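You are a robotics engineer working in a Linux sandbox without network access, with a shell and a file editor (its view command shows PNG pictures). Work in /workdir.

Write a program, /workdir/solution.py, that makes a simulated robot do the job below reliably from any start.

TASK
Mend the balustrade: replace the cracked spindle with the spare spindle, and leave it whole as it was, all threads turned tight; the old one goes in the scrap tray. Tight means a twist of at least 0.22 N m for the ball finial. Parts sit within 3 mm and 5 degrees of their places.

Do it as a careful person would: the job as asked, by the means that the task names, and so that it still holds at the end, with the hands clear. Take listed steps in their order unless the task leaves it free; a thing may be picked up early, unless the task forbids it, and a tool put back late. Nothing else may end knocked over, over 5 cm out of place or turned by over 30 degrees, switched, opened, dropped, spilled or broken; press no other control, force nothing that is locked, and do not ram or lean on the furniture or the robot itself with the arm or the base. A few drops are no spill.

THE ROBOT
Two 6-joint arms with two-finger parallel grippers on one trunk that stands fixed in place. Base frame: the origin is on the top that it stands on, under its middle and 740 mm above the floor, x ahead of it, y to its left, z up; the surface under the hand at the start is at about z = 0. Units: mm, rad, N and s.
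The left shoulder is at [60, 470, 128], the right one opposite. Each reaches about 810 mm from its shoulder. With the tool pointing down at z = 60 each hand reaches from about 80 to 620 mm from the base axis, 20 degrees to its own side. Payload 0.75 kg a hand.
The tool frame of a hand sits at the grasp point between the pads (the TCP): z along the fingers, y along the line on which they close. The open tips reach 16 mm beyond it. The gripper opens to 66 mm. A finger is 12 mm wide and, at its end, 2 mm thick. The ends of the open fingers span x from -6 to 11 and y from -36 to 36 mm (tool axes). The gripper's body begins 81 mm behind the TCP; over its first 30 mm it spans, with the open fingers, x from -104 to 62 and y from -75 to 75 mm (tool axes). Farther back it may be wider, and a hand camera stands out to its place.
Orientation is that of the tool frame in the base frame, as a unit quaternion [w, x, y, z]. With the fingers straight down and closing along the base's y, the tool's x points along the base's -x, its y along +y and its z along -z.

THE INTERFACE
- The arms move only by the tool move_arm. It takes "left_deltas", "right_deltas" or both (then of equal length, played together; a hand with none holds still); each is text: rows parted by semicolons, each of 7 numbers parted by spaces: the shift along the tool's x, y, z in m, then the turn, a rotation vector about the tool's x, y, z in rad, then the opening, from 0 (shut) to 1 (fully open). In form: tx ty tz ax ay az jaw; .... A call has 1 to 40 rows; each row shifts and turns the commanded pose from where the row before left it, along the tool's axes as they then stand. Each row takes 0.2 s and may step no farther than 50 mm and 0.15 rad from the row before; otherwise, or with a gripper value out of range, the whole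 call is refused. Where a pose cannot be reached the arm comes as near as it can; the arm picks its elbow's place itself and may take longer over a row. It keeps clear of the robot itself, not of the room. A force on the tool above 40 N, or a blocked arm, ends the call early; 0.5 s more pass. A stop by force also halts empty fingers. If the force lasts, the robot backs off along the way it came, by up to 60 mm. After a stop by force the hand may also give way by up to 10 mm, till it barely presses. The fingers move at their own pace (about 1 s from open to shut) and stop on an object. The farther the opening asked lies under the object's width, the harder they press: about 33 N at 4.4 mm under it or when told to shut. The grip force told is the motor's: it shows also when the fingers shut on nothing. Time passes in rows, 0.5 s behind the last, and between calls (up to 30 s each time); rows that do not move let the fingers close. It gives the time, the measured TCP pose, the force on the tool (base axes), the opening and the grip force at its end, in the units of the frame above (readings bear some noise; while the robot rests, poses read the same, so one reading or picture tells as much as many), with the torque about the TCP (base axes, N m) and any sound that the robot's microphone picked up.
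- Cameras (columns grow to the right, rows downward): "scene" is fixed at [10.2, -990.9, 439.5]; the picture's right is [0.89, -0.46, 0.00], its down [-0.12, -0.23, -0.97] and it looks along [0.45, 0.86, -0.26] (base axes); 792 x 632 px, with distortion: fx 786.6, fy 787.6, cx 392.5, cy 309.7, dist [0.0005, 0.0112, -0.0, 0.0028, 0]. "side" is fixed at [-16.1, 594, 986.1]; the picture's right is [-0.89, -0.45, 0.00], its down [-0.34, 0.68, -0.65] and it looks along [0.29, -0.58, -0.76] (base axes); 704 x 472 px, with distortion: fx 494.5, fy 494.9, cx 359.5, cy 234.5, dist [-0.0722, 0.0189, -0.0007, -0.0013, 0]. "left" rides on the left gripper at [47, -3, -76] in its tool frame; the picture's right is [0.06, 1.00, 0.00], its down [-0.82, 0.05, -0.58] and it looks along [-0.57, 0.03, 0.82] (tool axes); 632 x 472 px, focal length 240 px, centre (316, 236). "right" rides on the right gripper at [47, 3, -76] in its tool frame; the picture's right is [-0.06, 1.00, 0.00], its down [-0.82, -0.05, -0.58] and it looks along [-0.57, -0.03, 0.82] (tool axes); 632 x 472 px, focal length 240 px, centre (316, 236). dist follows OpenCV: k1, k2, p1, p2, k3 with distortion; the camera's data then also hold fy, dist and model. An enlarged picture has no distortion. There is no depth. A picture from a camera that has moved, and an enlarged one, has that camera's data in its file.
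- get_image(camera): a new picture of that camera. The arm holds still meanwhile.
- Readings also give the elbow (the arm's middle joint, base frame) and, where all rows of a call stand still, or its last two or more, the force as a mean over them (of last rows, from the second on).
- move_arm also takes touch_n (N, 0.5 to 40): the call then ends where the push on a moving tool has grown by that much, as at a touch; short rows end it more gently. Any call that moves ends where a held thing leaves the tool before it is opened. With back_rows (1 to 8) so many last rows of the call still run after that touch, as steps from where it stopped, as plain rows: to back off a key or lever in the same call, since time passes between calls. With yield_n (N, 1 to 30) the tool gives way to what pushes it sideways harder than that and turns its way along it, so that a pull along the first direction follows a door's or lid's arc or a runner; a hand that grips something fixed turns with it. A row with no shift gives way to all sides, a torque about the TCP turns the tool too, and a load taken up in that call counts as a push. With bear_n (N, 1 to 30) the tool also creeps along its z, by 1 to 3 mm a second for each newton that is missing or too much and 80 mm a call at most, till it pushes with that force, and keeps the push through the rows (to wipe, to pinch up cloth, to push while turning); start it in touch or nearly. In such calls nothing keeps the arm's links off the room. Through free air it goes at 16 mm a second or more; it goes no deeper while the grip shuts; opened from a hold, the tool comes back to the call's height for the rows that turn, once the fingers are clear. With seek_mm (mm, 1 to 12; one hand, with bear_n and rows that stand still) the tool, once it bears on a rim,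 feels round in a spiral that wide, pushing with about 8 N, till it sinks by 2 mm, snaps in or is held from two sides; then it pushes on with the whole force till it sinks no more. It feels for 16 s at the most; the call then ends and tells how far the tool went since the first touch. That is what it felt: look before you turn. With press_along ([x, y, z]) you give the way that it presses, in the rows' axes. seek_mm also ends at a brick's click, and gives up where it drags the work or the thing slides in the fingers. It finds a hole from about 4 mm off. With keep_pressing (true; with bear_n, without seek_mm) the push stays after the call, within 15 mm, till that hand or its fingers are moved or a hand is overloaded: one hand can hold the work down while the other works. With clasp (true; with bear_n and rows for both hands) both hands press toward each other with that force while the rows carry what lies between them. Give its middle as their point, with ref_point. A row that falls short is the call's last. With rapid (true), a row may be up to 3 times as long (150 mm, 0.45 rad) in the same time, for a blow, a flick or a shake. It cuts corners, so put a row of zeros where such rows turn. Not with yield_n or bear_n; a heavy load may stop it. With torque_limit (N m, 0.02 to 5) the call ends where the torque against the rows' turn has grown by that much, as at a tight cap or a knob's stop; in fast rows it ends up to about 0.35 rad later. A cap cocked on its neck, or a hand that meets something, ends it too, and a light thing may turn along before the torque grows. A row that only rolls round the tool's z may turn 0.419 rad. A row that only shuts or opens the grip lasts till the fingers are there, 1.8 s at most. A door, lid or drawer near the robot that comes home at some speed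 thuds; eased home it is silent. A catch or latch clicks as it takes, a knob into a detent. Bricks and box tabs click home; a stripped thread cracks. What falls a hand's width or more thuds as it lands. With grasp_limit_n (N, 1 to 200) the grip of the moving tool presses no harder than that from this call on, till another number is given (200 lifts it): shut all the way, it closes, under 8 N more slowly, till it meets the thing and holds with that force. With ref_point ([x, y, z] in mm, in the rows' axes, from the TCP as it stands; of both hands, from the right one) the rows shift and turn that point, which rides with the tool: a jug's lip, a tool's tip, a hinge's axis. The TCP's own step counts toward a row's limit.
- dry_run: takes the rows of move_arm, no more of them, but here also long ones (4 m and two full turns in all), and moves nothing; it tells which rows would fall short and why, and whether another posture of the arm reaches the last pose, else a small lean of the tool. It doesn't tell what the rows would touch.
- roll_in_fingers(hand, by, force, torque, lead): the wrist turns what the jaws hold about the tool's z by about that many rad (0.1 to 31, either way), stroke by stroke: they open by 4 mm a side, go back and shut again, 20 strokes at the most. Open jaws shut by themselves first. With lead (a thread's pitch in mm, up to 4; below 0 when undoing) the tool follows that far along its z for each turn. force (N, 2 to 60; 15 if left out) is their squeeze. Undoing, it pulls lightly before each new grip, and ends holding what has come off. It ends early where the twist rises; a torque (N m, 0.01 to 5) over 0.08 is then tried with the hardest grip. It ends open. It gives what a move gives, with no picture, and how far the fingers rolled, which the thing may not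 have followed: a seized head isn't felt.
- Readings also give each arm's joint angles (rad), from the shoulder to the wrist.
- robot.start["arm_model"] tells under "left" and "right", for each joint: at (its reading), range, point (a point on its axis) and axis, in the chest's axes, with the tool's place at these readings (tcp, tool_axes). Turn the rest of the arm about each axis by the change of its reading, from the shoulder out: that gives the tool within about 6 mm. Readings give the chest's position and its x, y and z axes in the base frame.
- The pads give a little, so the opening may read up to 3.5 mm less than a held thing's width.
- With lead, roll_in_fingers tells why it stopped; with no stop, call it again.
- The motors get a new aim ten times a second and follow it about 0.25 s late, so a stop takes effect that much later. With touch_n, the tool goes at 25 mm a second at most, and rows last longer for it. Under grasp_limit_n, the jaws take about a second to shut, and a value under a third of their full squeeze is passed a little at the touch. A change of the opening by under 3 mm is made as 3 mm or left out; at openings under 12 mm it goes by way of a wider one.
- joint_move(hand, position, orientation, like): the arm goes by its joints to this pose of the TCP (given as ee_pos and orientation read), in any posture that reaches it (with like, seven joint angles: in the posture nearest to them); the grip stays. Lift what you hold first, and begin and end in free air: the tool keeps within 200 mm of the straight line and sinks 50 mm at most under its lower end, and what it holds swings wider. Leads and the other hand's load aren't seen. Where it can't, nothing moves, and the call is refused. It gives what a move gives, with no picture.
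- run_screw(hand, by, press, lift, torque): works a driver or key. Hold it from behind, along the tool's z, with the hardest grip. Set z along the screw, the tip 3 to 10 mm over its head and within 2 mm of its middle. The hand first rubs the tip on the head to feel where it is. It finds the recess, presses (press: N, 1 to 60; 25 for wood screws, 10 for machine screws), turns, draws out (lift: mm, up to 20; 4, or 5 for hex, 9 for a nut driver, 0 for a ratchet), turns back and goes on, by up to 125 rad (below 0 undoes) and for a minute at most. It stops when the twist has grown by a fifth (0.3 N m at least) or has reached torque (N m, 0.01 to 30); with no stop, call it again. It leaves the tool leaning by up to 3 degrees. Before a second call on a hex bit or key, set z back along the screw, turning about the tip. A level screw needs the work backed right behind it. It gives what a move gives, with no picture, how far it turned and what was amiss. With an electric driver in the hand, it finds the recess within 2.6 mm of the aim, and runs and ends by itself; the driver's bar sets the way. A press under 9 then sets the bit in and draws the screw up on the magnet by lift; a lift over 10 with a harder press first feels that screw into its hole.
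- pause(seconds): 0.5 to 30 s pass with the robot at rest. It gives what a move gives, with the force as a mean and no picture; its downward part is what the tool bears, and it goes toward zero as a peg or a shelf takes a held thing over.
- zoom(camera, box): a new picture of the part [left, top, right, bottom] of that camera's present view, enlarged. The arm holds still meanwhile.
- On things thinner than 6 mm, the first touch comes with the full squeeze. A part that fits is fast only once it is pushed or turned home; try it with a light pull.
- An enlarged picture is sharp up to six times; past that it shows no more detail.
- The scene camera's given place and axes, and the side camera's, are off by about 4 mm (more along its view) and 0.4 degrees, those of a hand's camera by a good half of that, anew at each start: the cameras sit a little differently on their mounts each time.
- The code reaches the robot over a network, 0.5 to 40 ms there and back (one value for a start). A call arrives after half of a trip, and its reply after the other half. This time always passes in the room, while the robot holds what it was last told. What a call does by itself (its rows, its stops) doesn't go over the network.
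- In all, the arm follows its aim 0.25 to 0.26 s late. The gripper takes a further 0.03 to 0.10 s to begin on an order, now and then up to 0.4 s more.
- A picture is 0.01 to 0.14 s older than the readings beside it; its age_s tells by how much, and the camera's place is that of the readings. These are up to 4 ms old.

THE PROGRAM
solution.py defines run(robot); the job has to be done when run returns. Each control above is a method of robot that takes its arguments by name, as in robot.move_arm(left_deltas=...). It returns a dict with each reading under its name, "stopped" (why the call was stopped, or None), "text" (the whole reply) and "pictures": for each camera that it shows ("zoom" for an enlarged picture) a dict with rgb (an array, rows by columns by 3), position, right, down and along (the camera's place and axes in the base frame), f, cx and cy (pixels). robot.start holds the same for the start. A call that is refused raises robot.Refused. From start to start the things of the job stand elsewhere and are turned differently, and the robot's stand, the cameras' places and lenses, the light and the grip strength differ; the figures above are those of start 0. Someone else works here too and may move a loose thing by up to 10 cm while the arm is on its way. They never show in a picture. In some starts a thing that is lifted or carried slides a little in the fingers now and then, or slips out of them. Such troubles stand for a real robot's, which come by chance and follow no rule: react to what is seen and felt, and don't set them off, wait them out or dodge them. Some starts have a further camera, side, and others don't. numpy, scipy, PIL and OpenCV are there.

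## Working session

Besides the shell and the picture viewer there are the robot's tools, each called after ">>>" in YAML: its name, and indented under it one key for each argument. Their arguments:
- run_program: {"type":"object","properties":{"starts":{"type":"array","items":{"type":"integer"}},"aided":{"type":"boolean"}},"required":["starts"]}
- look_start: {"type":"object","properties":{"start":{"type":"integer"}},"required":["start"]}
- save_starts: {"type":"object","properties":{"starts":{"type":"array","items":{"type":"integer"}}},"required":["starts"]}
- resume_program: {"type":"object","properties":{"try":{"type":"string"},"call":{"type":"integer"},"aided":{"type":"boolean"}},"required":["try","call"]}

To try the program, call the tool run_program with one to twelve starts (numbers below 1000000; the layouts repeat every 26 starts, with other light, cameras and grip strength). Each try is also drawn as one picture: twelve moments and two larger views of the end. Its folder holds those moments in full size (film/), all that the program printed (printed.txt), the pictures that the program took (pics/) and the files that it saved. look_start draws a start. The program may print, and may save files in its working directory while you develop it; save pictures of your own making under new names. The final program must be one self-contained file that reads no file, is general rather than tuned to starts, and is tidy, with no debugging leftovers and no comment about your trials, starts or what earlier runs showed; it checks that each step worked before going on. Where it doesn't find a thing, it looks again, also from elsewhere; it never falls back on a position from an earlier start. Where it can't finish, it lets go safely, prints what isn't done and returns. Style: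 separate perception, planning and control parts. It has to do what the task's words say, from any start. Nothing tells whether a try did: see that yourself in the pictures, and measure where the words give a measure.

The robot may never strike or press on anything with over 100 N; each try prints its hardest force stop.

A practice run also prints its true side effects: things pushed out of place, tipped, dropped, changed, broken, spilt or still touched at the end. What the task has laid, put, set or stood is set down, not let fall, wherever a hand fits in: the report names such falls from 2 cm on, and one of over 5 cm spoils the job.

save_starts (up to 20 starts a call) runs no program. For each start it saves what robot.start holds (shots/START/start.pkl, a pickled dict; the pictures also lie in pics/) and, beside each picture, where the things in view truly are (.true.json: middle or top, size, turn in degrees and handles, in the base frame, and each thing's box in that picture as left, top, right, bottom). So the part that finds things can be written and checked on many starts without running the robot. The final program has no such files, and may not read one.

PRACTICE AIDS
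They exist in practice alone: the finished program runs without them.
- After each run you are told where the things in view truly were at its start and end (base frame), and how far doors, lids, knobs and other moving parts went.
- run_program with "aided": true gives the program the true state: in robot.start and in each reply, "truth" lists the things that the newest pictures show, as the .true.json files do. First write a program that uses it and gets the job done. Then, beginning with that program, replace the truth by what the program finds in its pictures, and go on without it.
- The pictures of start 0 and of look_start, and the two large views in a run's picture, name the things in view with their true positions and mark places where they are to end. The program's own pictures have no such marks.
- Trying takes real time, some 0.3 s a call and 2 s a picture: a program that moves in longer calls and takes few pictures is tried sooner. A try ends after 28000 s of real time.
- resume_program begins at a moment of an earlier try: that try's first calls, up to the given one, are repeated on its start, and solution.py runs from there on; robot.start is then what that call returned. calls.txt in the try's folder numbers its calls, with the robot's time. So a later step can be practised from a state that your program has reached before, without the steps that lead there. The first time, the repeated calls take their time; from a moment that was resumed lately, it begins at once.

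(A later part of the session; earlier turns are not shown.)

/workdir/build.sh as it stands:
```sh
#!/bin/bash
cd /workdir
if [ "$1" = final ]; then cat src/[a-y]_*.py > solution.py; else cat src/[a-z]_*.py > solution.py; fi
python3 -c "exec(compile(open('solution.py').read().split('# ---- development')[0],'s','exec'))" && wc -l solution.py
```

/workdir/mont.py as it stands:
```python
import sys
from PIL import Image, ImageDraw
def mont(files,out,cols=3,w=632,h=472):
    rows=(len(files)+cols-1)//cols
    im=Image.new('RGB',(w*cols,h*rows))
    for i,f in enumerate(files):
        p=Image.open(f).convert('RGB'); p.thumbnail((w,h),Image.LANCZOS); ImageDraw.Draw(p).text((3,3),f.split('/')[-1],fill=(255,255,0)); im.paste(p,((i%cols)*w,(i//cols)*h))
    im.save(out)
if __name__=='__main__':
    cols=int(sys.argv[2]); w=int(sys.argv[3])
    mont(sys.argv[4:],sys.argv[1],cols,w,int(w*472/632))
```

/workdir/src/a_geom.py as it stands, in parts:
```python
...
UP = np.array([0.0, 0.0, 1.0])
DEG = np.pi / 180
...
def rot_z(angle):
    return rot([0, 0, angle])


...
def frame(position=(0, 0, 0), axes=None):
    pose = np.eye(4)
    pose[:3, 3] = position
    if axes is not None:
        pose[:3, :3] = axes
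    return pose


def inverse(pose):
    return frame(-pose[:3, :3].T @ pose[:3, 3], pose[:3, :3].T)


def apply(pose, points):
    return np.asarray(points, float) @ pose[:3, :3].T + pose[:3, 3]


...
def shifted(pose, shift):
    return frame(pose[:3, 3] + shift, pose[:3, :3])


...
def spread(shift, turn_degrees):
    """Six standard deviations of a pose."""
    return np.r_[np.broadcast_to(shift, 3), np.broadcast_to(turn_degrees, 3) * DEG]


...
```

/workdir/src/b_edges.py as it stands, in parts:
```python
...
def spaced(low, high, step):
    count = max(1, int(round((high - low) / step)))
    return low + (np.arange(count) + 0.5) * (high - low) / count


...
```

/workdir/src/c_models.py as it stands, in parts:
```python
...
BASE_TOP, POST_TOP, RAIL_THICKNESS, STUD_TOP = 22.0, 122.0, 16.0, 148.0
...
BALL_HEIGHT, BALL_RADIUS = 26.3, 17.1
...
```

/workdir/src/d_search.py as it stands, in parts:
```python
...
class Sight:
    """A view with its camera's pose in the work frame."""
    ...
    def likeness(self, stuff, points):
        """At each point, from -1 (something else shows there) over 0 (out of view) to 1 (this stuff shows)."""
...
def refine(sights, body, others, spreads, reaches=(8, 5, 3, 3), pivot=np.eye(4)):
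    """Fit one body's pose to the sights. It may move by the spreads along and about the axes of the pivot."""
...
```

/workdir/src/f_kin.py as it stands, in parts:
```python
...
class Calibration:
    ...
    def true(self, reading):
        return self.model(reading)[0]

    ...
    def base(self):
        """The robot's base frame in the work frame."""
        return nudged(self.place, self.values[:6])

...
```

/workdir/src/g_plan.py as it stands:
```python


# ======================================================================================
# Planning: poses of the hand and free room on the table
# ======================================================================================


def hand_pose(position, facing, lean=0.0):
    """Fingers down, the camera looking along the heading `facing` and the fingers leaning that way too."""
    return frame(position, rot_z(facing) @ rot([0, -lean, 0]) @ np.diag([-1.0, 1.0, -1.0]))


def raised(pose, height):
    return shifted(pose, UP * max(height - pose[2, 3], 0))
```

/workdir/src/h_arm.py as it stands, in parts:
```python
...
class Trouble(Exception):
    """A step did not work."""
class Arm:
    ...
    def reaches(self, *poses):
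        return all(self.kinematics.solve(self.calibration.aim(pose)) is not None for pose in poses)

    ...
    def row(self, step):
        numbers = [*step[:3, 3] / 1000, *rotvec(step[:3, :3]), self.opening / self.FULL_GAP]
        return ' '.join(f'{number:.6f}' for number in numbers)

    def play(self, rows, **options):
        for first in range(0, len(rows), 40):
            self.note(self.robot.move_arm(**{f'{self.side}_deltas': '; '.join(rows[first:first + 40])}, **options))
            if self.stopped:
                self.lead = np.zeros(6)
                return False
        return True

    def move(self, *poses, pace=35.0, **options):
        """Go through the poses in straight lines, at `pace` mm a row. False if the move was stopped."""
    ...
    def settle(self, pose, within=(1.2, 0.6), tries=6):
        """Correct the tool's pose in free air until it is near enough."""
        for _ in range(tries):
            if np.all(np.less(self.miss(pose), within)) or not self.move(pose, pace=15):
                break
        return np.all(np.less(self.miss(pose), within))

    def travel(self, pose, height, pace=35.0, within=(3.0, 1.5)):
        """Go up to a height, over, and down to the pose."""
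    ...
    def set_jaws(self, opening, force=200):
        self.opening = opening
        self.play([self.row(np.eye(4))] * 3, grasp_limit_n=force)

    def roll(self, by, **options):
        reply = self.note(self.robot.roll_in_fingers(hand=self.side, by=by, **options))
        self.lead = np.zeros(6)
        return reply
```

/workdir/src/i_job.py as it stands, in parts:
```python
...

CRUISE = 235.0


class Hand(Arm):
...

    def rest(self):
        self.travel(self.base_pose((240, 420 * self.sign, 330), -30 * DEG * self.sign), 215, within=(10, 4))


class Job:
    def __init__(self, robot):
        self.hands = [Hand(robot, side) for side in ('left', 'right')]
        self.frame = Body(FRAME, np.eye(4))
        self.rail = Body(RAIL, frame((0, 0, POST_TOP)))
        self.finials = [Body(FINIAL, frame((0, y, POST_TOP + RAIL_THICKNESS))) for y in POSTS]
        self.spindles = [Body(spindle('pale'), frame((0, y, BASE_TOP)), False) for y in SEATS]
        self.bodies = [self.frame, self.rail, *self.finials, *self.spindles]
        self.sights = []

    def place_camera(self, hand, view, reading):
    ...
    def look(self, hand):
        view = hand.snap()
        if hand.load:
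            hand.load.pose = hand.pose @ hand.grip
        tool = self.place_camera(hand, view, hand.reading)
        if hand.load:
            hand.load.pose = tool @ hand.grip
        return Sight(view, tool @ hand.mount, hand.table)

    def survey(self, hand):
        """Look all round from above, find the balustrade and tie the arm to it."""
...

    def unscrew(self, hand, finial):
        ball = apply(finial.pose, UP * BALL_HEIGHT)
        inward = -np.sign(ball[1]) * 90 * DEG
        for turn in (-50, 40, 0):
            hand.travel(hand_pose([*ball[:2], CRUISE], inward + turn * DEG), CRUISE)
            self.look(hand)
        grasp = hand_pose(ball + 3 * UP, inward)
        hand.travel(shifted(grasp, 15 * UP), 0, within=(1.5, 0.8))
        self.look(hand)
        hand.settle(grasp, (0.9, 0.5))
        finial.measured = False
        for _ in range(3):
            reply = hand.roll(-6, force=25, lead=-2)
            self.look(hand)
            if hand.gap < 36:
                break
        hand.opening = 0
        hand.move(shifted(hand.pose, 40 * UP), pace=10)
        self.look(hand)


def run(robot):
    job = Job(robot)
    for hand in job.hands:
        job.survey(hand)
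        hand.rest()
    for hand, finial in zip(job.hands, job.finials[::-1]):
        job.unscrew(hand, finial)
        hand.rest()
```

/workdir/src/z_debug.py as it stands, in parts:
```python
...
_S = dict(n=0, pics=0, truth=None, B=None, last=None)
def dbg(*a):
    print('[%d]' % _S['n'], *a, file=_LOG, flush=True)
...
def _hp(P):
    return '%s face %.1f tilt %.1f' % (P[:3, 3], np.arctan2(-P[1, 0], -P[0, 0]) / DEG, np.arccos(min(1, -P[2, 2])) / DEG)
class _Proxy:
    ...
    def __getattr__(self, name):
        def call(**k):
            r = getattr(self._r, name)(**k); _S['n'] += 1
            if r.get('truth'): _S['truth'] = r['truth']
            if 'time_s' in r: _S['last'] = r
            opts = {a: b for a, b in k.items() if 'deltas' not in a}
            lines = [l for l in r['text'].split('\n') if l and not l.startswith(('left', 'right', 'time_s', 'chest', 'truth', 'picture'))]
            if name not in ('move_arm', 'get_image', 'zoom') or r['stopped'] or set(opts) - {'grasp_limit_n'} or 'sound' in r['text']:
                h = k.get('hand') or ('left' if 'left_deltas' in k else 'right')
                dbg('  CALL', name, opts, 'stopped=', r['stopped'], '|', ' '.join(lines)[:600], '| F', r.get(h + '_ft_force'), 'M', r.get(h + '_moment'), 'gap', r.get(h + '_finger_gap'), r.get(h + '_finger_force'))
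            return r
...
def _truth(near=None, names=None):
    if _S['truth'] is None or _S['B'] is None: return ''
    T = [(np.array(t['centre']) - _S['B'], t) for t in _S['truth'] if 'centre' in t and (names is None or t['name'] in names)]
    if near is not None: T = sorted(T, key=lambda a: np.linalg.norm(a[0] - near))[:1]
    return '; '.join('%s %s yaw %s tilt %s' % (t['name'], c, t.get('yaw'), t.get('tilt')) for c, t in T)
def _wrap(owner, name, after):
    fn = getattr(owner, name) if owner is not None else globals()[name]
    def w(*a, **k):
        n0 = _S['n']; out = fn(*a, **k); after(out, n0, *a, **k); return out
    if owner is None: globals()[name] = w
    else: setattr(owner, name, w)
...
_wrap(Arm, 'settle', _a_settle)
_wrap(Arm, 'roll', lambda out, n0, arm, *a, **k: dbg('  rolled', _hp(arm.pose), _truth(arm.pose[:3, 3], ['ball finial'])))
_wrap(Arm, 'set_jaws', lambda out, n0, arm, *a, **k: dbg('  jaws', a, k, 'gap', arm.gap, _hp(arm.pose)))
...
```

```bash
cd /workdir && cut -c1-700 runs/007_start0/log.txt | grep -v '^ ' | head -60; ls runs/007_start0; tail -12 runs/007_start0/calls.txt | cut -c1-200
```

```text
[0] >> survey ['left']
[3]   CALL get_image {'camera': 'left'} stopped= None | taken | F None M None gap None None
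[6]   CALL get_image {'camera': 'left'} stopped= None | taken | F None M None gap None None
[9]   CALL get_image {'camera': 'left'} stopped= None | taken | F None M None gap None None
[11]   CALL get_image {'camera': 'left'} stopped= None | taken | F None M None gap None None
[11]   search wood ['0.27 [ 331.5 -123.1] 7', '0.16 [ 377.7 -107.7] -173', '0.15 [ 331.5 -169.2] 7']
[11]   search wood ['0.32 [ 331.5 -123.1] 0', '0.22 [ 331.5 -200. ] 0', '0.21 [ 331.5 -246.2] 0']
[11]   search wood ['0.28 [ 362.3 -123.1] 180', '0.21 [ 331.5 -107.7] 0', '0.16 [ 116.2 -107.7] 7']
[11]   search wood ['0.10 [300.8  76.9] -105', '0.09 [254.6  92.3] -105', '0.09 [316.2  30.8] 75']
[11]   locate [-52.9 369.9 329.4] face -73.8 tilt 3.9 corr [ 48.9 -12.3   1. ] [ 1.5  3.4 -3.7] n 196 share 0.96
[11]   locate [ 112.2 -391.9  342.8] face 20.7 tilt 4.1 corr [-19.5  -8.   13.5] [ 1.5 -3.9  0.7] n 35 share 0.25
[11]   locate [-51.4 376.4 333. ] face -4.0 tilt 4.1 corr [ -1.  -17.8   1.1] [0.9 3.7 3.7] n 110 share 0.81
[11]   locate [-59.1 452.3 308.1] face -74.2 tilt 3.3 corr [ 42.8  -6.8 -20.3] [-2.8  1.9 -4.2] n 112 share 0.63
[11]   locate [-78.3 364.8 332.3] face -163.4 tilt 3.5 corr [22.7 -3.7  3. ] [ 3.1 -1.1 -3.4] n 58 share 0.60
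[11]   locate [-52.5 369.7 329.2] face -73.8 tilt 3.9 corr [ 0.5 -0.2  0.2] [ 0.1  0.2 -0. ] n 195 share 0.96
[11]   locate [-51.2 370.1 329.4] face -163.6 tilt 3.9 corr [ 0.5 -1.4 -0.7] [ 0.2  0.1 -0.1] n 135 share 0.95
[11]   locate [-51.3 367.3 329.8] face 65.6 tilt 3.2 corr [0. 0. 0.] [0. 0. 0.] n 0 share 0.00
[11]   locate [-51.9 372.6 332.9] face -3.8 tilt 4.2 corr [0.4 1.2 0.6] [-0.3  0.4  0.1] n 113 share 0.85
[12] >> survey ['right']
[14]   CALL get_image {'camera': 'right'} stopped= None | taken | F None M None gap None None
[16]   CALL get_image {'camera': 'right'} stopped= None | taken | F None M None gap None None
[18]   CALL get_image {'camera': 'right'} stopped= None | taken | F None M None gap None None
[20]   CALL get_image {'camera': 'right'} stopped= None | taken | F None M None gap None None
[20]   search wood ['0.40 [270.  -92.3] 0', '0.30 [270.   15.4] 0', '0.30 [270.  -46.2] 0']
[20]   search wood ['0.41 [270.  -92.3] 0', '0.30 [270.  -46.2] 0', '0.27 [ 285.4 -138.5] 7']
[20]   search wood ['0.38 [270.  -92.3] 0', '0.36 [316.2 -92.3] 180', '0.25 [270.  -46.2] 0']
[20]   search wood ['0.26 [285.4 -92.3] 0', '0.18 [316.2 -92.3] -30', '0.17 [ 285.4 -138.5] -8']
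[20]   locate [ -56.2 -161.6  329.7] face 66.7 tilt 0.9 corr [-13.3   6.1  -0.1] [-0.4  0.3 -3.2] n 241 share 0.85
[20]   locate [ -51.4 -161.2  329.4] face -3.3 tilt 0.6 corr [-13.    6.3   0.2] [-0.4  0.2 -3.3] n 238 share 0.87
[20]   locate [ -53.2 -161.2  328.9] face 156.9 tilt 0.5 corr [-13.8   6.9  -1.2] [-0.6  0.1 -3.3] n 262 share 0.84
[20]   locate [ 72.3 159.5 340.3] face -23.1 tilt 3.6 corr [-13.3  -8.6  10.2] [ 1.  -3.7 -3.2] n 142 share 0.48
[20]   locate [ -51.5 -227.   307. ] face 67.2 tilt 4.1 corr [ -8.6 -13.2 -22.8] [ 4.2  0.8 -2.6] n 145 share 0.51
[20]   locate [ -53.2 -161.2  328.9] face 156.9 tilt 0.5 corr [-0.  0. -0.] [-0. -0. -0.] n 262 share 0.84
[20]   locate [ -53.8 -161.8  330.6] face -73.3 tilt 0.5 corr [ 0.2 -0.1  1.5] [ 0.   0.  -0.1] n 111 share 0.97
[20]   locate [ -51.4 -161.1  329.3] face -3.3 tilt 0.6 corr [ 0.4 -0.5  0.9] [0.2 0.2 0. ] n 239 share 0.87
[20]   locate [ -56.1 -161.1  329.7] face 66.7 tilt 1.0 corr [-0.1 -0.6  0.2] [0.1 0.  0.1] n 245 share 0.87
[21] >> unscrew ['left']
[25]   CALL get_image {'camera': 'left'} stopped= None | taken | F None M None gap None None
[25]   locate [ 14.2 146.5 234.4] face -140.3 tilt 0.3 corr [13.3  2.3  1.2] [ 0.1 -0.3 -0.2] n 225 share 0.94
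[27]   CALL get_image {'camera': 'left'} stopped= None | taken | F None M None gap None None
[27]   locate [  1.4 144.1 235. ] face -50.0 tilt 0.4 corr [ 0.2 -0.9 -0. ] [ 0.1 -0.2 -0.1] n 230 share 0.95
[29]   CALL get_image {'camera': 'left'} stopped= None | taken | F None M None gap None None
[29]   locate [ -0.8 145.8 235.4] face -89.7 tilt 0.1 corr [-0.2 -0.  -0.1] [-0.1 -0.2 -0. ] n 359 share 0.91
[31]   CALL get_image {'camera': 'left'} stopped= None | taken | F None M None gap None None
[31]   locate [ -0.2 144.5 183.8] face -90.2 tilt 0.2 corr [-0.2 -0.1  0.3] [-0.1 -0.1 -0.1] n 442 share 0.92
[34]   CALL roll_in_fingers {'hand': 'left', 'by': -6, 'force': 25, 'lead': -2} stopped= None | fingers rolled: -6.004 strokes: 3 | F [1.3, -1.1, 0.5] M [0.02, 0.02, 0.02] gap 51.0 0.0
[34]   rolled [ -0.6 144.3 164.3] face 73.0 tilt 0.2 ball finial [  0. 145. 161.] yaw -107.0 tilt 0
[35]   CALL get_image {'camera': 'left'} stopped= None | taken | F None M None gap None None
[35]   locate [ -0.5 143.9 163.9] face 73.0 tilt 0.1 corr [ 0.1 -0.4 -0.3] [ 0.1 -0.2 -0. ] n 140 share 1.00
[36]   CALL roll_in_fingers {'hand': 'left', 'by': -6, 'force': 25, 'lead': -2} stopped= None | fingers rolled: -6.004 strokes: 3 | F [-0.4, 0.9, 0.1] M [-0.03, -0.01, 0.01] gap 49.1 0.1
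[36]   rolled [ -0.3 144.6 159.5] face 56.0 tilt 0.8 ball finial [  0. 145. 162.] yaw -123.0 tilt 0
[37]   CALL get_image {'camera': 'left'} stopped= None | taken | F None M None gap None None
[37]   locate [ -0.3 144.6 159.4] face 56.0 tilt 0.9 corr [-0.  -0.  -0.1] [0.1 0.1 0. ] n 140 share 0.95
[38]   CALL roll_in_fingers {'hand': 'left', 'by': -6, 'force': 25, 'lead': -2} stopped= None | fingers rolled: -6.004 strokes: 3 | F [-0.4, 0.9, -0.2] M [-0.04, -0.01, 0.0] gap 46.9 0.0
[38]   rolled [  0.1 145.3 157.4] face 38.6 tilt 1.2 ball finial [  0. 145. 163.] yaw -141.0 tilt 0
[39]   CALL get_image {'camera': 'left'} stopped= None | taken | F None M None gap None None
[39]   locate [  0.1 145.4 157.6] face 38.6 tilt 1.2 corr [0.  0.1 0.2] [-0.1  0.1 -0. ] n 148 share 0.97
[41]   CALL get_image {'camera': 'left'} stopped= None | taken | F None M None gap None None
[41]   locate [  0.8 146.1 163.6] face 38.6 tilt 4.5 corr [0.3 0.1 0. ] [-0.1  0.1 -0. ] n 139 share 0.97
[42]   CALL move_arm {} stopped= stopped in row 2 (left hand): the force on the tool passed its limit at 47 N (the readings are from after the stop); the commanded pose is now the measured one | stops so far: 1, the hardest at 47 N stopped in row 2 (left hand): the force on the tool passed its limit at 47 N (the readings are from after the stop); the commanded pose is now the measured one | F [1.3, -0.6, 5.4] M [0.07, 0.07, 0.0] gap 30.9 33.2
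calls.txt
film
film.png
log.txt
o025_look.jpg
o027_look.jpg
o029_look.jpg
o031_look.jpg
o035_look.jpg
o037_look.jpg
o039_look.jpg
o041_look.jpg
pics
printed.txt
sights.pkl
solution.py
31 64.2 s get_image
32 65.2 s move_arm
33 65.9 s move_arm
34 92.5 s roll_in_fingers
35 92.5 s get_image
36 127.5 s roll_in_fingers
37 127.5 s get_image
38 161.7 s roll_in_fingers
39 161.8 s get_image
40 163.4 s move_arm
41 163.4 s get_image
42 164.3 s move_arm
```

```bash
cd /workdir && python3 mont.py pics/a.png 2 760 runs/007_start0/o029_look.jpg runs/007_start0/o031_look.jpg runs/007_start0/o035_look.jpg runs/007_start0/o041_look.jpg; sed -i "s/if name not in ('move_arm', 'get_image', 'zoom') or r\['stopped'\] or set(opts) - {'grasp_limit_n'} or/if name not in ('move_arm', 'get_image', 'zoom') or r['stopped'] or set(opts) - {'grasp_limit_n', 'camera', 'box'} or/; s/'stopped=', r\['stopped'\], '|'/'|'/" src/z_debug.py
```

```text
(no output)
```

View /workdir/pics/a.png

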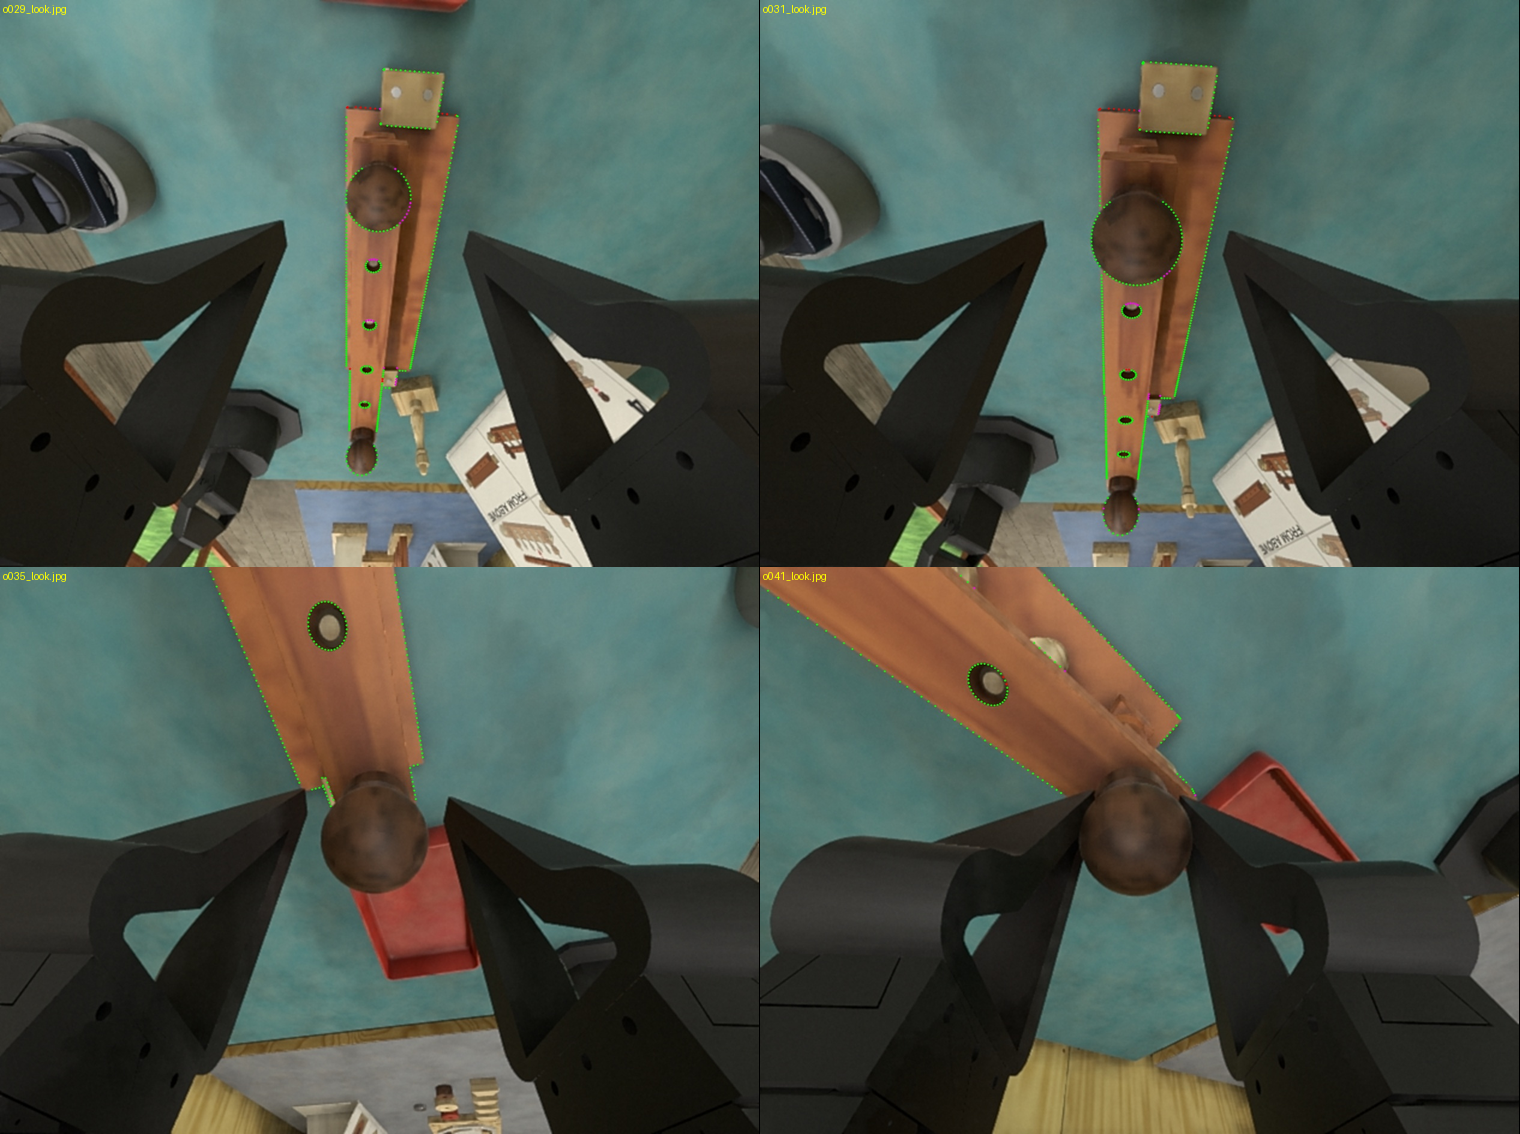

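```bash
cd /workdir && cat >> src/g_plan.py <<'E'


def facing_of(pose):
    return np.arctan2(-pose[1, 0], -pose[0, 0])


def box_points(xs, ys, z):
    return [[x, y, z] for x in xs for y in ys]


HAND_POINTS = np.array(box_points((-6, 11), (-36, 0, 36), 16) + box_points((-25, 25), (-70, 0, 70), -55)
                       + box_points((-104, -60, -20, 20, 62), (-75, -37, 0, 37, 75), -81), float)


class Room:
    """A map of the table in the work frame: where bare top has been seen, and how tall things are elsewhere."""
    CELL, REACH = 5.0, 750.0
    LEVELS = np.array([0.0, 50.0, 100.0, 155.0, 190.0])

    def __init__(self):
        line = spaced(-self.REACH, self.REACH, self.CELL)
        self.spots = np.stack([*np.meshgrid(line, line), np.zeros((len(line), len(line)))], -1)
        self.bare = np.zeros(self.spots.shape[:2], bool)

    def learn(self, sight):
        near = np.linalg.norm(self.spots - sight.camera[:3, 3], axis=-1) < 2 * sight.camera[2, 3]
        self.bare |= near & (sight.likeness('table', self.spots) > 0.3)

    def cells(self, points):
        return np.clip((points[..., :2] + self.REACH) / self.CELL, 0, len(self.bare) - 1).astype(np.int32)

    def cover(self, body, shape, margin):
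        mask, outline = np.zeros(self.bare.shape, np.uint8), cv2.convexHull(self.cells(apply(body.pose, shape.hull())))
        cv2.fillConvexPoly(mask, outline, 1)
        return cv2.polylines(mask, [outline], True, 1, 1 + int(2 * margin / self.CELL)) > 0

    def distances(self, bodies):
        """For each level, how far each cell is from anything taller. What is neither bare nor known counts as tall."""
        heights = cv2.morphologyEx(np.uint8(~self.bare), cv2.MORPH_OPEN, np.ones((3, 3), np.uint8)) * 300.0
        shapes = [(body, shape) for body in bodies for shape in body.shapes]
        for body, shape in shapes:
            heights[self.cover(body, shape, 25) & ~self.bare] = 10
        for body, shape in shapes:
            covered = self.cover(body, shape, 0)
            heights[covered] = np.maximum(heights[covered], apply(body.pose, shape.hull())[:, 2].max())
        return np.array([cv2.distanceTransform(np.uint8(heights <= level), cv2.DIST_L2, 5) * self.CELL
                         for level in self.LEVELS])

    def clearance(self, distances, points):
        """The least level distance from each set of points to things that are tall enough to meet them."""
        level = np.maximum(np.searchsorted(self.LEVELS, points[..., 2] - 5) - 1, 0)
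        cell = self.cells(points)
        return np.where(points[..., 2] > 305, np.inf, distances[level, cell[..., 1], cell[..., 0]]).min(-1)

    def parking(self, bodies, shapes, grip, facings, origin, reaches):
        """The hand's pose for setting a thing down with room around it, near where it comes from."""
        distances, options = self.distances(bodies), []
        hull = np.vstack([shape.hull() for shape in shapes])
        foot = np.vstack([np.linspace(corner, hull.mean(0), 10) for corner in hull[hull[:, 2] < 1]])
        places = self.spots[::2, ::2][distances[0, ::2, ::2] > 25]
        places = places[np.linalg.norm(places[:, :2] - origin[:2], axis=1) < 380]
        for rank, facing in enumerate(facings):
            tool = hand_pose((0, 0, 0), facing)
            tool = shifted(tool, -apply(tool @ grip, hull)[:, 2].min() * UP)
            points = apply(tool, np.vstack([HAND_POINTS, apply(grip, foot)]))
            room = self.clearance(distances, places[:, None] + points)
            score = np.minimum(room, 40) - 0.06 * np.linalg.norm(places[:, :2] - origin[:2], axis=1) - 2 * rank
            options += [(score[k], tool, places[k]) for k in np.flatnonzero(room > 10)]
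        for _, tool, place in sorted(options, key=lambda option: -option[0]):
            if reaches(shifted(tool, place)):
                return shifted(tool, place)
        return None
E
python3 - <<'E'
s=open('src/h_arm.py').read()
s=s[:s.index("    def roll(self")]+'''    def twist(self, angle, rise=0.0, step=0.35, **options):
        """Turn the downward hand anticlockwise about its own axis while it rises. False if it was stopped."""
        count = int(np.ceil(abs(angle) / step))
        return self.play([self.row(frame((0, 0, -rise / count), rot_z(-angle / count)))] * count, **options)
'''
open('src/h_arm.py','w').write(s)
s=open('src/i_job.py').read()
s=s.replace('''        self.sights = []
''','''        self.room = Room()
''')
s=s.replace('''        return Sight(view, tool @ hand.mount, hand.table)
''','''        sight = Sight(view, tool @ hand.mount, hand.table)
        self.room.learn(sight)
        return sight

    def others(self, *left_out):
        return [body for body in self.bodies if body not in left_out]

    def check_load(self, hand, spreads):
        """Measure how the load sits in the fingers; the spreads are along and about the tool's axes."""
        sight = self.look(hand)
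        tool = sight.camera @ inverse(hand.mount)
        pivot = frame(inverse(hand.grip)[:3, 3], tool[:3, :3])
        pose, fit = refine([sight], hand.load, self.others(hand.load), spreads, (16, 10, 6, 3, 3), pivot)
        if fit.share > 0.5:
            hand.load.pose, hand.grip = pose, inverse(tool) @ pose
        return sight

    def park(self, hand, facings, height):
        body = hand.load
        tool = self.room.parking(self.others(body), body.shapes, hand.grip, facings, hand.pose[:3, 3],
                                 lambda pose: hand.reaches(pose, raised(pose, height)))
        if tool is None:
            raise Trouble('there is no free room on the table')
        hand.travel(shifted(tool, 25 * UP), height, pace=25)
        self.look(hand)
        hand.move(shifted(tool, -3 * UP), pace=8)
        self.release(hand)

    def release(self, hand, opening=52):
        hand.load.pose = hand.pose @ hand.grip
        hand.load = None
        hand.set_jaws(opening)
        hand.move(shifted(hand.pose, 45 * UP), pace=15)
''')
s=s[:s.index("    def unscrew")]+'''    def unscrew(self, hand, finial):
        ball = apply(finial.pose, UP * BALL_HEIGHT)
        inward = -np.sign(ball[1]) * 90 * DEG
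        for turn in (-50, 40, 0):
            hand.travel(hand_pose([*ball[:2], CRUISE], inward + turn * DEG), CRUISE)
            self.look(hand)
        hand.travel(hand_pose(ball + 18 * UP, inward), 0, within=(1.5, 0.8))
        self.look(hand)
        finial.measured = False
        for stroke in range(12):
            ball = apply(finial.pose, UP * BALL_HEIGHT)
            grasp = hand_pose(ball + 2 * UP, hand.bearing(ball) - STROKE / 2)
            hand.move(grasp)
            hand.settle(grasp, (1.0, 0.6))
            hand.set_jaws(0)
            hand.load, hand.grip = finial, inverse(hand.pose) @ finial.pose
            rise = PITCH * STROKE / (2 * np.pi)
            hand.twist(STROKE, rise)
            low = hand.pose
            hand.move(shifted(low, 6 * UP))
            dbg('pull', hand.pose[:3, 3] - low[:3, 3], _S['last'][hand.side + '_ft_force'])
            if hand.pose[2, 3] > low[2, 3] + 3.5:
                break
            hand.move(low)
            hand.load = None
            finial.pose = shifted(finial.pose, rise * UP)
            hand.set_jaws(50)
            sight = self.look(hand)
            refine([sight], finial, self.others(finial), spread(2, 0))
        else:
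            raise Trouble('a finial did not come off')
        hand.move(shifted(low, 12 * UP), pace=6)
        hand.move(shifted(low, 35 * UP), pace=12)
        self.check_load(hand, spread((3, 0.5, 3), 0))
        self.park(hand, [hand.bearing(ball) + turn * DEG for turn in (0, 45, -45, 90, -90)], hand.pose[2, 3])

    def lift_rail(self, hand):
        grasp = hand_pose((0, 0, POST_TOP + 19), -hand.sign * 90 * DEG)
        hand.set_jaws(60)
        hand.travel(shifted(grasp, 40 * UP), 200)
        self.look(hand)
        hand.move(grasp, pace=12)
        hand.settle(grasp, (1.0, 0.5))
        hand.set_jaws(0)
        self.rail.measured = False
        hand.load, hand.grip = self.rail, inverse(hand.pose) @ self.rail.pose
        start = hand.pose
        for height in (6, 12, 20, 30, 45):
            hand.move(shifted(start, height * UP), pace=5)
            dbg('lift', _hp(hand.pose), _S['last'][hand.side + '_ft_force'], _S['last'][hand.side + '_moment'])
        self.check_load(hand, spread((3, 0.5, 3), (1, 3, 1)))
        self.park(hand, [facing_of(grasp) + turn * DEG for turn in (0, -20, 20, -45, 45, -90)], hand.pose[2, 3])


def run(robot):
    job = Job(robot)
    shots = []
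    for hand in job.hands:
        shots += [(hand, *shot) for shot in job.survey(hand)]
        hand.rest()
    for hand, view, reading in shots:
        job.room.learn(Sight(view, hand.calibration.true(reading) @ hand.mount, hand.table))
    for hand, finial in zip(job.hands, job.finials[::-1]):
        job.unscrew(hand, finial)
        hand.rest()
    hand = job.hands[1]
    job.lift_rail(hand)
    cv2.imwrite('room.png', np.uint8(np.clip(job.room.distances(job.bodies)[[0, 1, 2]].transpose(1, 2, 0) * 4, 0, 255)))
    job.bodies.remove(job.rail)
    for p, f, l in (((-70, -145, 190), 0, 0), ((-110, -100, 170), 0, 20), ((-90, -29, 180), 0, 0), ((0, -29, 180), 90, 0), ((0, -145, 200), 90, 0)):
        hand.travel(hand_pose(p, f * DEG, l * DEG), 200)
        job.look(hand)
        robot.zoom(camera='right', box=[216, 60, 416, 260])
    hand.rest()
'''
s=s.replace("CRUISE = 235.0","CRUISE = 235.0\nPITCH, STROKE = 1.5, 4.6")
s=s.replace('''    def rest(self):''','''    def bearing(self, point):
        """The heading from the shoulder to a point: facing that way, the wrist is in the middle of its range."""
        away = point - apply(self.calibration.base(), self.kinematics.shoulder)
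        return np.arctan2(away[1], away[0])

    def rest(self):''')
open('src/i_job.py','w').write(s)
s=open('src/z_debug.py').read()
s=s.replace("_wrap(Arm, 'roll', lambda out, n0, arm, *a, **k: dbg('  rolled', _hp(arm.pose), _truth(arm.pose[:3, 3], ['ball finial'])))","_wrap(Arm, 'twist', lambda out, n0, arm, *a, **k: dbg('  twisted', a, _hp(arm.pose), _S['last'][arm.side + '_ft_force'], _S['last'][arm.side + '_moment']))")
open('src/z_debug.py','w').write(s)
E
./build.sh
```

```text
1218 solution.py
```

>>> run_program:
  starts: [0]
  aided: true

```text
start 0: the program ran to its end; ended at 540 s after 335 calls; force stops 0; side effects: none; picture: runs/008_start0/film.png
truly, at the start (base frame, mm): spindle middle [285.0, -13.0, 71.0], turned -90.0 degrees; spindle middle [285.0, -71.0, 71.0], turned -90.0 degrees; spare spindle middle [375.0, -353.0, 75.0], turned -71.0 degrees; spindle middle [285.0, -187.0, 71.0], turned -90.0 degrees; top rail middle [285.0, -100.0, 130.0], turned -90.0 degrees; ball finial middle [285.0, 45.0, 159.0], turned -90.0 degrees; ball finial middle [285.0, -245.0, 159.0], turned -90.0 degrees; cracked spindle middle [285.0, -129.0, 71.0], turned -90.0 degrees; gallery scrap top [285.0, 245.0, 4.0], turned -90.0 degrees; drilled block middle [375.0, -353.0, 13.0], turned -71.0 degrees; scrap tray middle [285.0, 245.0, 18.0], turned -90.0 degrees; leaflet middle [616.0, -407.0, 133.0], turned -102.0 degrees
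truly, at the end (base frame, mm): spindle middle [285.0, -13.0, 71.0], turned -90.0 degrees; spindle middle [285.0, -71.0, 71.0], turned -90.0 degrees; spare spindle middle [375.0, -353.0, 75.0], turned -71.0 degrees; spindle middle [285.0, -187.0, 71.0], turned -90.0 degrees; top rail middle [158.0, -17.0, 8.0], turned -90.0 degrees; ball finial middle [438.0, 111.0, 22.0], turned -76.0 degrees; ball finial middle [146.0, -248.0, 22.0], turned 28.0 degrees; cracked spindle middle [285.0, -129.0, 71.0], turned -90.0 degrees; gallery scrap top [285.0, 245.0, 4.0], turned -90.0 degrees; drilled block middle [375.0, -353.0, 13.0], turned -71.0 degrees; scrap tray middle [285.0, 245.0, 18.0], turned -90.0 degrees; leaflet middle [616.0, -407.0, 133.0], turned -102.0 degrees
```

```bash
cd /workdir && sed -n '/unscrew/,$p' runs/008_start0/log.txt | grep -v locate | cut -c1-260 | head -90
```

```text
[20] >> unscrew ['left']
[36]   jaws (0,) {} gap 32.1 [  0.9 144.9 166.5] face 165.1 tilt 0.1
[37]   twisted (4.6, 1.0981691073340778) [ -0.4 144.5 167. ] face 68.4 tilt 0.6 [-3.0, 2.3, 0.6] [-0.1, -0.09, -0.07]
[38] pull [-0.1  0.   0.1] [-2.2, 0.5, -7.9]
[40]   jaws (50,) {} gap 50.2 [ -0.2 145.1 167.5] face 68.7 tilt 0.6
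[41]   refine dark [ -0.1 144.5 138.7] rv[0. 0. 0.] corr [-0.1 -0.5 -0.4] [0. 0. 0.] n 36 share 0.52 | mid [ -0.1 144.5 160.4] ball finial [  0. 145. 160.] yaw 173.0 tilt 0
[49]   settle left [  0.  145.  167.4] face 164.8 tilt 0.0 calls 6 miss [1.  0.3] False
[50]   jaws (0,) {} gap 32.5 [  0.1 144.9 167.3] face 164.7 tilt 0.2
[51]   twisted (4.6, 1.0981691073340778) [ -0.1 145.  168.3] face 67.2 tilt 0.6 [-0.4, -0.8, -0.9] [-0.01, -0.36, -0.04]
[52] pull [-0.1  0.   0. ] [1.0, -2.6, -16.2]
[54]   jaws (50,) {} gap 50.3 [ -0.3 145.7 172.9] face 67.6 tilt 0.2
[55]   refine dark [ -0.  144.6 139.5] rv[0. 0. 0.] corr [-0.  -0.4 -0.7] [0. 0. 0.] n 38 share 0.58 | mid [ -0.  144.6 161.1] ball finial [  0. 145. 161.] yaw 77.0 tilt 0
[63]   settle left [  0.  145.  168.5] face 164.8 tilt 0.0 calls 6 miss [1.2 0.1] False
[64]   jaws (0,) {} gap 32.8 [  0.1 144.5 167.5] face 164.7 tilt 0.2
[65]   twisted (4.6, 1.0981691073340778) [ -0.1 144.9 168.3] face 67.3 tilt 0.2 [-0.7, 0.1, 0.1] [0.03, 0.1, -0.03]
[66] pull [0.1 0.  0.1] [-1.2, 1.3, -9.3]
[68]   jaws (50,) {} gap 49.8 [ -0.1 145.  168.8] face 67.7 tilt 0.1
[69]   refine dark [ -0.  144.4 140.5] rv[0. 0. 0.] corr [-0.  -0.6 -0.8] [0. 0. 0.] n 38 share 0.54 | mid [ -0.  144.4 162.2] ball finial [  0. 145. 162.] yaw -21.0 tilt 0
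[74]   jaws (0,) {} gap 32.6 [ -0.5 144.7 168.6] face 164.5 tilt 0.1
[75]   twisted (4.6, 1.0981691073340778) [  0.2 145.3 169.5] face 67.9 tilt 0.5 [2.4, -3.2, -1.5] [-0.16, -0.41, -0.05]
[76] pull [-0.1  0.1  0.1] [2.9, -4.0, -17.1]
[78]   jaws (50,) {} gap 49.6 [ -1.4 146.1 174.2] face 67.8 tilt 0.5
[79]   refine dark [ -0.  144.4 141.4] rv[0. 0. 0.] corr [-0.  -0.6 -1. ] [0. 0. 0.] n 37 share 0.54 | mid [ -0.  144.4 163.1] ball finial [  0. 145. 163.] yaw -118.0 tilt 0
[87]   settle left [  0.  145.  170.7] face 164.8 tilt 0.0 calls 6 miss [1.  0.2] False
[88]   jaws (0,) {} gap 32.1 [ -0.2 144.7 169.8] face 164.6 tilt 0.1
[89]   twisted (4.6, 1.0981691073340778) [  0.3 145.  170.6] face 67.6 tilt 0.1 [-1.5, -0.5, 0.4] [-0.02, -0.07, -0.02]
[90] pull [-0.1  0.   0.1] [0.3, 1.1, -10.2]
[92]   jaws (50,) {} gap 50.2 [ -0.1 144.9 173.8] face 68.0 tilt 0.4
[93]   refine dark [ -0.  144.5 142.5] rv[0. 0. 0.] corr [-0.  -0.5 -1. ] [0. 0. 0.] n 38 share 0.56 | mid [ -0.  144.5 164.2] ball finial [  0. 145. 164.] yaw 145.0 tilt 0
[101]   settle left [  0.  145.  171.8] face 164.8 tilt 0.0 calls 6 miss [1.8 0.3] False
[102]   jaws (0,) {} gap 32.5 [ -0.3 144.7 173.4] face 164.7 tilt 0.1
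[103]   twisted (4.6, 1.0981691073340778) [  0.1 145.3 174.4] face 67.9 tilt 0.4 [0.5, -0.5, -1.1] [-0.02, -0.09, -0.04]
[104] pull [-0.   0.   0.2] [-0.2, 1.3, -10.9]
[106]   jaws (50,) {} gap 50.3 [  0.  145.  175.8] face 68.3 tilt 0.2
[107]   refine dark [ -0.  144.6 143.2] rv[0. 0. 0.] corr [-0.  -0.4 -1.4] [0. 0. 0.] n 37 share 0.54 | mid [ -0.  144.6 164.9] ball finial [  0. 145. 165.] yaw 49.0 tilt 0
[115]   settle left [  0.  145.  172.9] face 164.8 tilt 0.0 calls 6 miss [1.2 0.3] False
[116]   jaws (0,) {} gap 32.8 [  0.5 144.5 171.9] face 165.0 tilt 0.2
[117]   twisted (4.6, 1.0981691073340778) [ -0.3 144.4 172.6] face 67.3 tilt 0.6 [2.4, -2.3, -0.1] [0.14, 0.02, -0.04]
[118] pull [-0.  -0.1  0.2] [0.3, 0.2, -12.5]
[120]   jaws (50,) {} gap 49.8 [ -0.4 142.6 174.6] face 67.7 tilt 0.6
[121]   refine dark [ -0.1 144.5 144.3] rv[0. 0. 0.] corr [-0.1 -0.5 -1.4] [0. 0. 0.] n 36 share 0.55 | mid [ -0.1 144.5 165.9] ball finial [  0. 145. 166.] yaw -48.0 tilt 0
[129]   settle left [  0. 145. 174.] face 164.8 tilt 0.0 calls 6 miss [3.5 0.4] False
[130]   jaws (0,) {} gap 32.0 [ -1.9 144.9 169.8] face 164.9 tilt 0.3
[131]   twisted (4.6, 1.0981691073340778) [  0.7 146.5 170.2] face 68.3 tilt 0.5 [1.9, -3.5, -6.6] [-0.09, -0.09, -0.05]
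[132] pull [-0.  -0.1  0. ] [1.2, 1.9, -16.7]
[134]   jaws (50,) {} gap 49.8 [ -1.7 145.9 176. ] face 68.3 tilt 0.2
[135]   refine dark [ -0.1 144.5 145. ] rv[0. 0. 0.] corr [-0.1 -0.5 -1.7] [0. 0. 0.] n 39 share 0.57 | mid [ -0.1 144.5 166.7] ball finial [  0. 145. 167.] yaw -147.0 tilt 0
[140]   settle left [  0.  145.  175.1] face 164.8 tilt 0.0 calls 3 miss [0.8 0.3] True
[141]   jaws (0,) {} gap 32.1 [  0.7 144.5 175.5] face 164.9 tilt 0.3
[142]   twisted (4.6, 1.0981691073340778) [  0.3 144.5 175.8] face 67.7 tilt 0.6 [0.0, 2.0, 2.7] [0.09, 0.07, -0.06]
[143] pull [-0.6  0.8  3. ] [-0.9, 1.5, -0.6]
[145]   jaws (50,) {} gap 50.2 [  0.8 144.4 177.3] face 68.3 tilt 0.6
[146]   refine dark [ -0.2 144.8 145.4] rv[0. 0. 0.] corr [-0.2 -0.2 -2.5] [0. 0. 0.] n 36 share 0.54 | mid [ -0.2 144.8 167. ] ball finial [  0. 145. 167.] yaw 107.0 tilt 0
[151]   settle left [  0.  145.  176.2] face 164.8 tilt 0.0 calls 3 miss [0.6 0.3] True
[152]   jaws (0,) {} gap 33.0 [  0.4 144.2 178.1] face 164.7 tilt 0.4
[153]   twisted (4.6, 1.0981691073340778) [ -0.7 144.3 179.6] face 67.7 tilt 0.7 [-0.1, -0.1, 0.6] [0.09, 0.04, -0.06]
[154] pull [-0.1 -0.1  3.6] [0.7, 0.4, -1.2]
[156] >> check_load ['left']
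[157]   refine dark [ -0.7 144.4 185.5] rv[  0.3  -1.2 -97. ] corr [-0.8 -0.3 -2.1] [-0.  0.  0.] n 25 share 0.58 | mid [ -1.  144.7 207.2] ball finial [ -1. 145. 207.] yaw 10.0 tilt 1
[157] >> park ['left']
[161] >> release ['left']
[162]   jaws (52,) {} gap 51.9 [153.5 211.5  29.3] face -18.3 tilt 0.2
[167] >> unscrew ['right']
[181]   jaws (0,) {} gap 32.6 [  -0.1 -145.2  166. ] face -86.8 tilt 0.1
[182]   twisted (4.6, 1.0981691073340778) [   0.1 -145.2  166.8] face 176.2 tilt 0.2 [2.5, 1.5, -0.7] [0.47, -0.11, -0.07]
[183] pull [0.  0.1 0.2] [4.0, 4.9, -18.6]
[185]   jaws (50,) {} gap 49.6 [  -2.9 -146.7  169.4] face 176.6 tilt 0.7
[186]   refine dark [   0.6 -145.2  139.6] rv[0. 0. 0.] corr [ 0.6 -0.2  0.5] [0. 0. 0.] n 70 share 0.96 | mid [   0.6 -145.2  161.3] ball finial [   0. -145.  160.] yaw 173.0 tilt 0
[191]   settle right [   0.  -145.   167.4] face -86.6 tilt 0.0 calls 3 miss [0.3 0.3] True
[192]   jaws (0,) {} gap 32.3 [   0.2 -145.2  167.2] face -86.3 tilt 0.1
[193]   twisted (4.6, 1.0981691073340778) [  -0.2 -145.2  168.1] face 176.7 tilt 0.1 [2.2, 1.6, 4.0] [0.09, -0.01, -0.07]
[194] pull [ 0.1 -0.   0.2] [2.1, 3.9, -16.4]
[196]   jaws (50,) {} gap 50.3 [  -1.  -146.1  171.9] face 176.4 tilt 0.1
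[197]   refine dark [   0.7 -145.1  140.4] rv[0. 0. 0.] corr [ 0.7 -0.1  0.2] [0. 0. 0.] n 68 share 0.94 | mid [   0.7 -145.1  162.1] ball finial [   0. -145.  161.] yaw 75.0 tilt 0
[201]   jaws (0,) {} gap 32.1 [   0.4 -145.2  168.6] face -86.7 tilt 0.3
[202]   twisted (4.6, 1.0981691073340778) [   0.  -145.   169.4] face 175.9 tilt 0.1 [0.4, 0.7, 4.4] [0.05, 0.0, -0.1]
[203] pull [ 0.  -0.   0.2] [3.9, 4.5, -16.9]
[205]   jaws (50,) {} gap 50.2 [  -0.9 -146.1  173.6] face 176.1 tilt 0.1
[206]   refine dark [   0.6 -145.1  141.2] rv[0. 0. 0.] corr [ 0.6 -0.1 -0. ] [0. 0. 0.] n 69 share 0.97 | mid [   0.6 -145.1  162.9] ball finial [   0. -145.  162.] yaw -22.0 tilt 0
[212]   settle right [   0.  -145.   169.6] face -86.8 tilt 0.0 calls 4 miss [0.9 0.1] True
[213]   jaws (0,) {} gap 32.6 [   0.4 -144.8  168.8] face -86.7 tilt 0.0
[214]   twisted (4.6, 1.0981691073340778) [   0.5 -145.3  169.7] face 176.5 tilt 0.2 [0.0, 0.7, -6.0] [-0.03, 0.02, -0.02]
[215] pull [0.  0.1 0.1] [3.8, 6.2, -19.8]
[217]   jaws (50,) {} gap 49.6 [  -0.3 -146.2  174.4] face 176.7 tilt 0.3
[218]   refine dark [   0.7 -145.1  142.2] rv[0. 0. 0.] corr [ 0.7 -0.1 -0.2] [0. 0. 0.] n 68 share 0.96 | mid [   0.7 -145.1  163.9] ball finial [   0. -145.  163.] yaw -118.0 tilt 0
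[225]   settle right [   0.  -145.   170.7] face -86.9 tilt 0.0 calls 5 miss [0.5 0.2] True
[226]   jaws (0,) {} gap 32.8 [   0.4 -144.8  170.9] face -86.9 tilt 0.2
[227]   twisted (4.6, 1.0981691073340778) [   0.4 -145.1  171.8] face 175.9 tilt 0.3 [-0.8, 0.5, -7.7] [-0.28, 0.08, -0.02]
[228] pull [-0.   0.1  0.1] [3.4, 3.9, -22.1]
[230]   jaws (50,) {} gap 50.0 [   0.7 -146.4  177.3] face 176.1 tilt 0.1
```

```bash
cd /workdir && sed -n '/lift_rail/,$p' runs/008_start0/log.txt | cut -c1-220 | head -40; ls runs/008_start0/pics | tail -10; P=($(ls runs/008_start0/pics/*.png | tail -10)); python3 mont.py pics/a.png 3 632 ${P[0]} ${P[2]} ${P[4]} ${P[1]} ${P[6]} ${P[8]}
```

```text
[281] >> lift_rail ['right']
[282]   jaws (60,) {} gap 59.8 [ -42.  -318.5  327.9] face 30.0 tilt 1.2
[285]   locate [ -1.2   1.1 177.8] face 90.7 tilt 0.2 corr [-1.   0.2 -1.2] [ 0.1 -0.   0. ] n 275 share 0.69
[292]   settle right [  0.   0. 141.] face 90.0 tilt 0.0 calls 6 miss [1.8 0.5] False
[293]   jaws (0,) {} gap 31.3 [ -0.5   0.  143.5] face 90.4 tilt 0.5
[294] lift [ -0.3   0.1 146.9] face 90.6 tilt 0.3 [-0.2, 0.9, -3.7] [-0.04, 0.01, 0.03]
[295] lift [ -0.5   0.2 153.8] face 90.4 tilt 0.4 [1.2, 1.4, -3.3] [-0.01, -0.05, 0.07]
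[296] lift [ -0.8   0.2 162.7] face 90.3 tilt 0.4 [0.5, 3.5, -4.8] [-0.06, -0.07, 0.12]
[297] lift [ -0.2  -0.9 174.5] face 90.1 tilt 0.5 [-0.3, -0.9, -2.4] [0.05, -0.02, -0.01]
[298] lift [ -0.4  -0.3 187.9] face 90.4 tilt 0.6 [-0.8, -0.6, -2.4] [0.03, -0.05, 0.01]
[298] >> check_load ['right']
[299]   locate [ -0.3  -0.3 187.9] face 90.3 tilt 0.6 corr [0.1 0.  0. ] [ 0. -0. -0.] n 52 share 1.00
[299]   refine wood [ -0.4  -1.2 166.8] rv[-1.2  0.1  0.1] corr [-0.5 -0.9  0.3] [-1.2  0.   0.2] n 253 share 0.62 | mid [ -0.4  -1.  174.8] top rail [ -1.  -1. 175.] yaw -90.0 tilt 1
[299] >> park ['right']
[303]   locate [-128.1   81.9   49.2] face 90.0 tilt 0.5 corr [-0.2  0.  -0.1] [ 0.  0. -0.] n 46 share 1.00
[304] >> release ['right']
[305]   jaws (52,) {} gap 52.2 [-126.5   83.7   22.8] face 89.9 tilt 0.2
[310]   locate [ -69.6 -143.8  192.1] face -0.1 tilt 0.3 corr [-0.1  0.1  0.2] [0. 0. 0.] n 147 share 0.99
[315]   locate [-110.7  -99.7  171.6] face 0.2 tilt 20.1 corr [-0.2  0.2 -0.3] [-0.1 -0.  -0. ] n 159 share 0.98
[320]   locate [-89.9 -28.2 182.2] face -0.3 tilt 0.4 corr [ 0.   0.1 -0.4] [ 0.   0.  -0.1] n 149 share 0.97
[326]   locate [  1.  -28.4 179.5] face 90.1 tilt 0.2 corr [ 0.1  0.2 -0.4] [ 0.   0.  -0.1] n 180 share 0.96
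[332]   locate [   0.9 -145.1  199.4] face 90.1 tilt 0.2 corr [ 0.2  0.4 -0.4] [-0.1 -0.  -0. ] n 220 share 0.92
[335] END spindle [ 0. 87. 71.] yaw -90.0 tilt 0; spindle [ 0. 29. 71.] yaw -90.0 tilt 0; spare spindle [  90. -253.   75.] yaw -71.0 tilt 0; spindle [  0. -87.  71.] yaw -90.0 tilt 0; top rail [-127.   83.    8.] yaw -9
361_zoom.json
361_zoom.png
366_right.json
366_right.png
367_zoom.json
367_zoom.png
372_right.json
372_right.png
373_zoom.json
373_zoom.png
```

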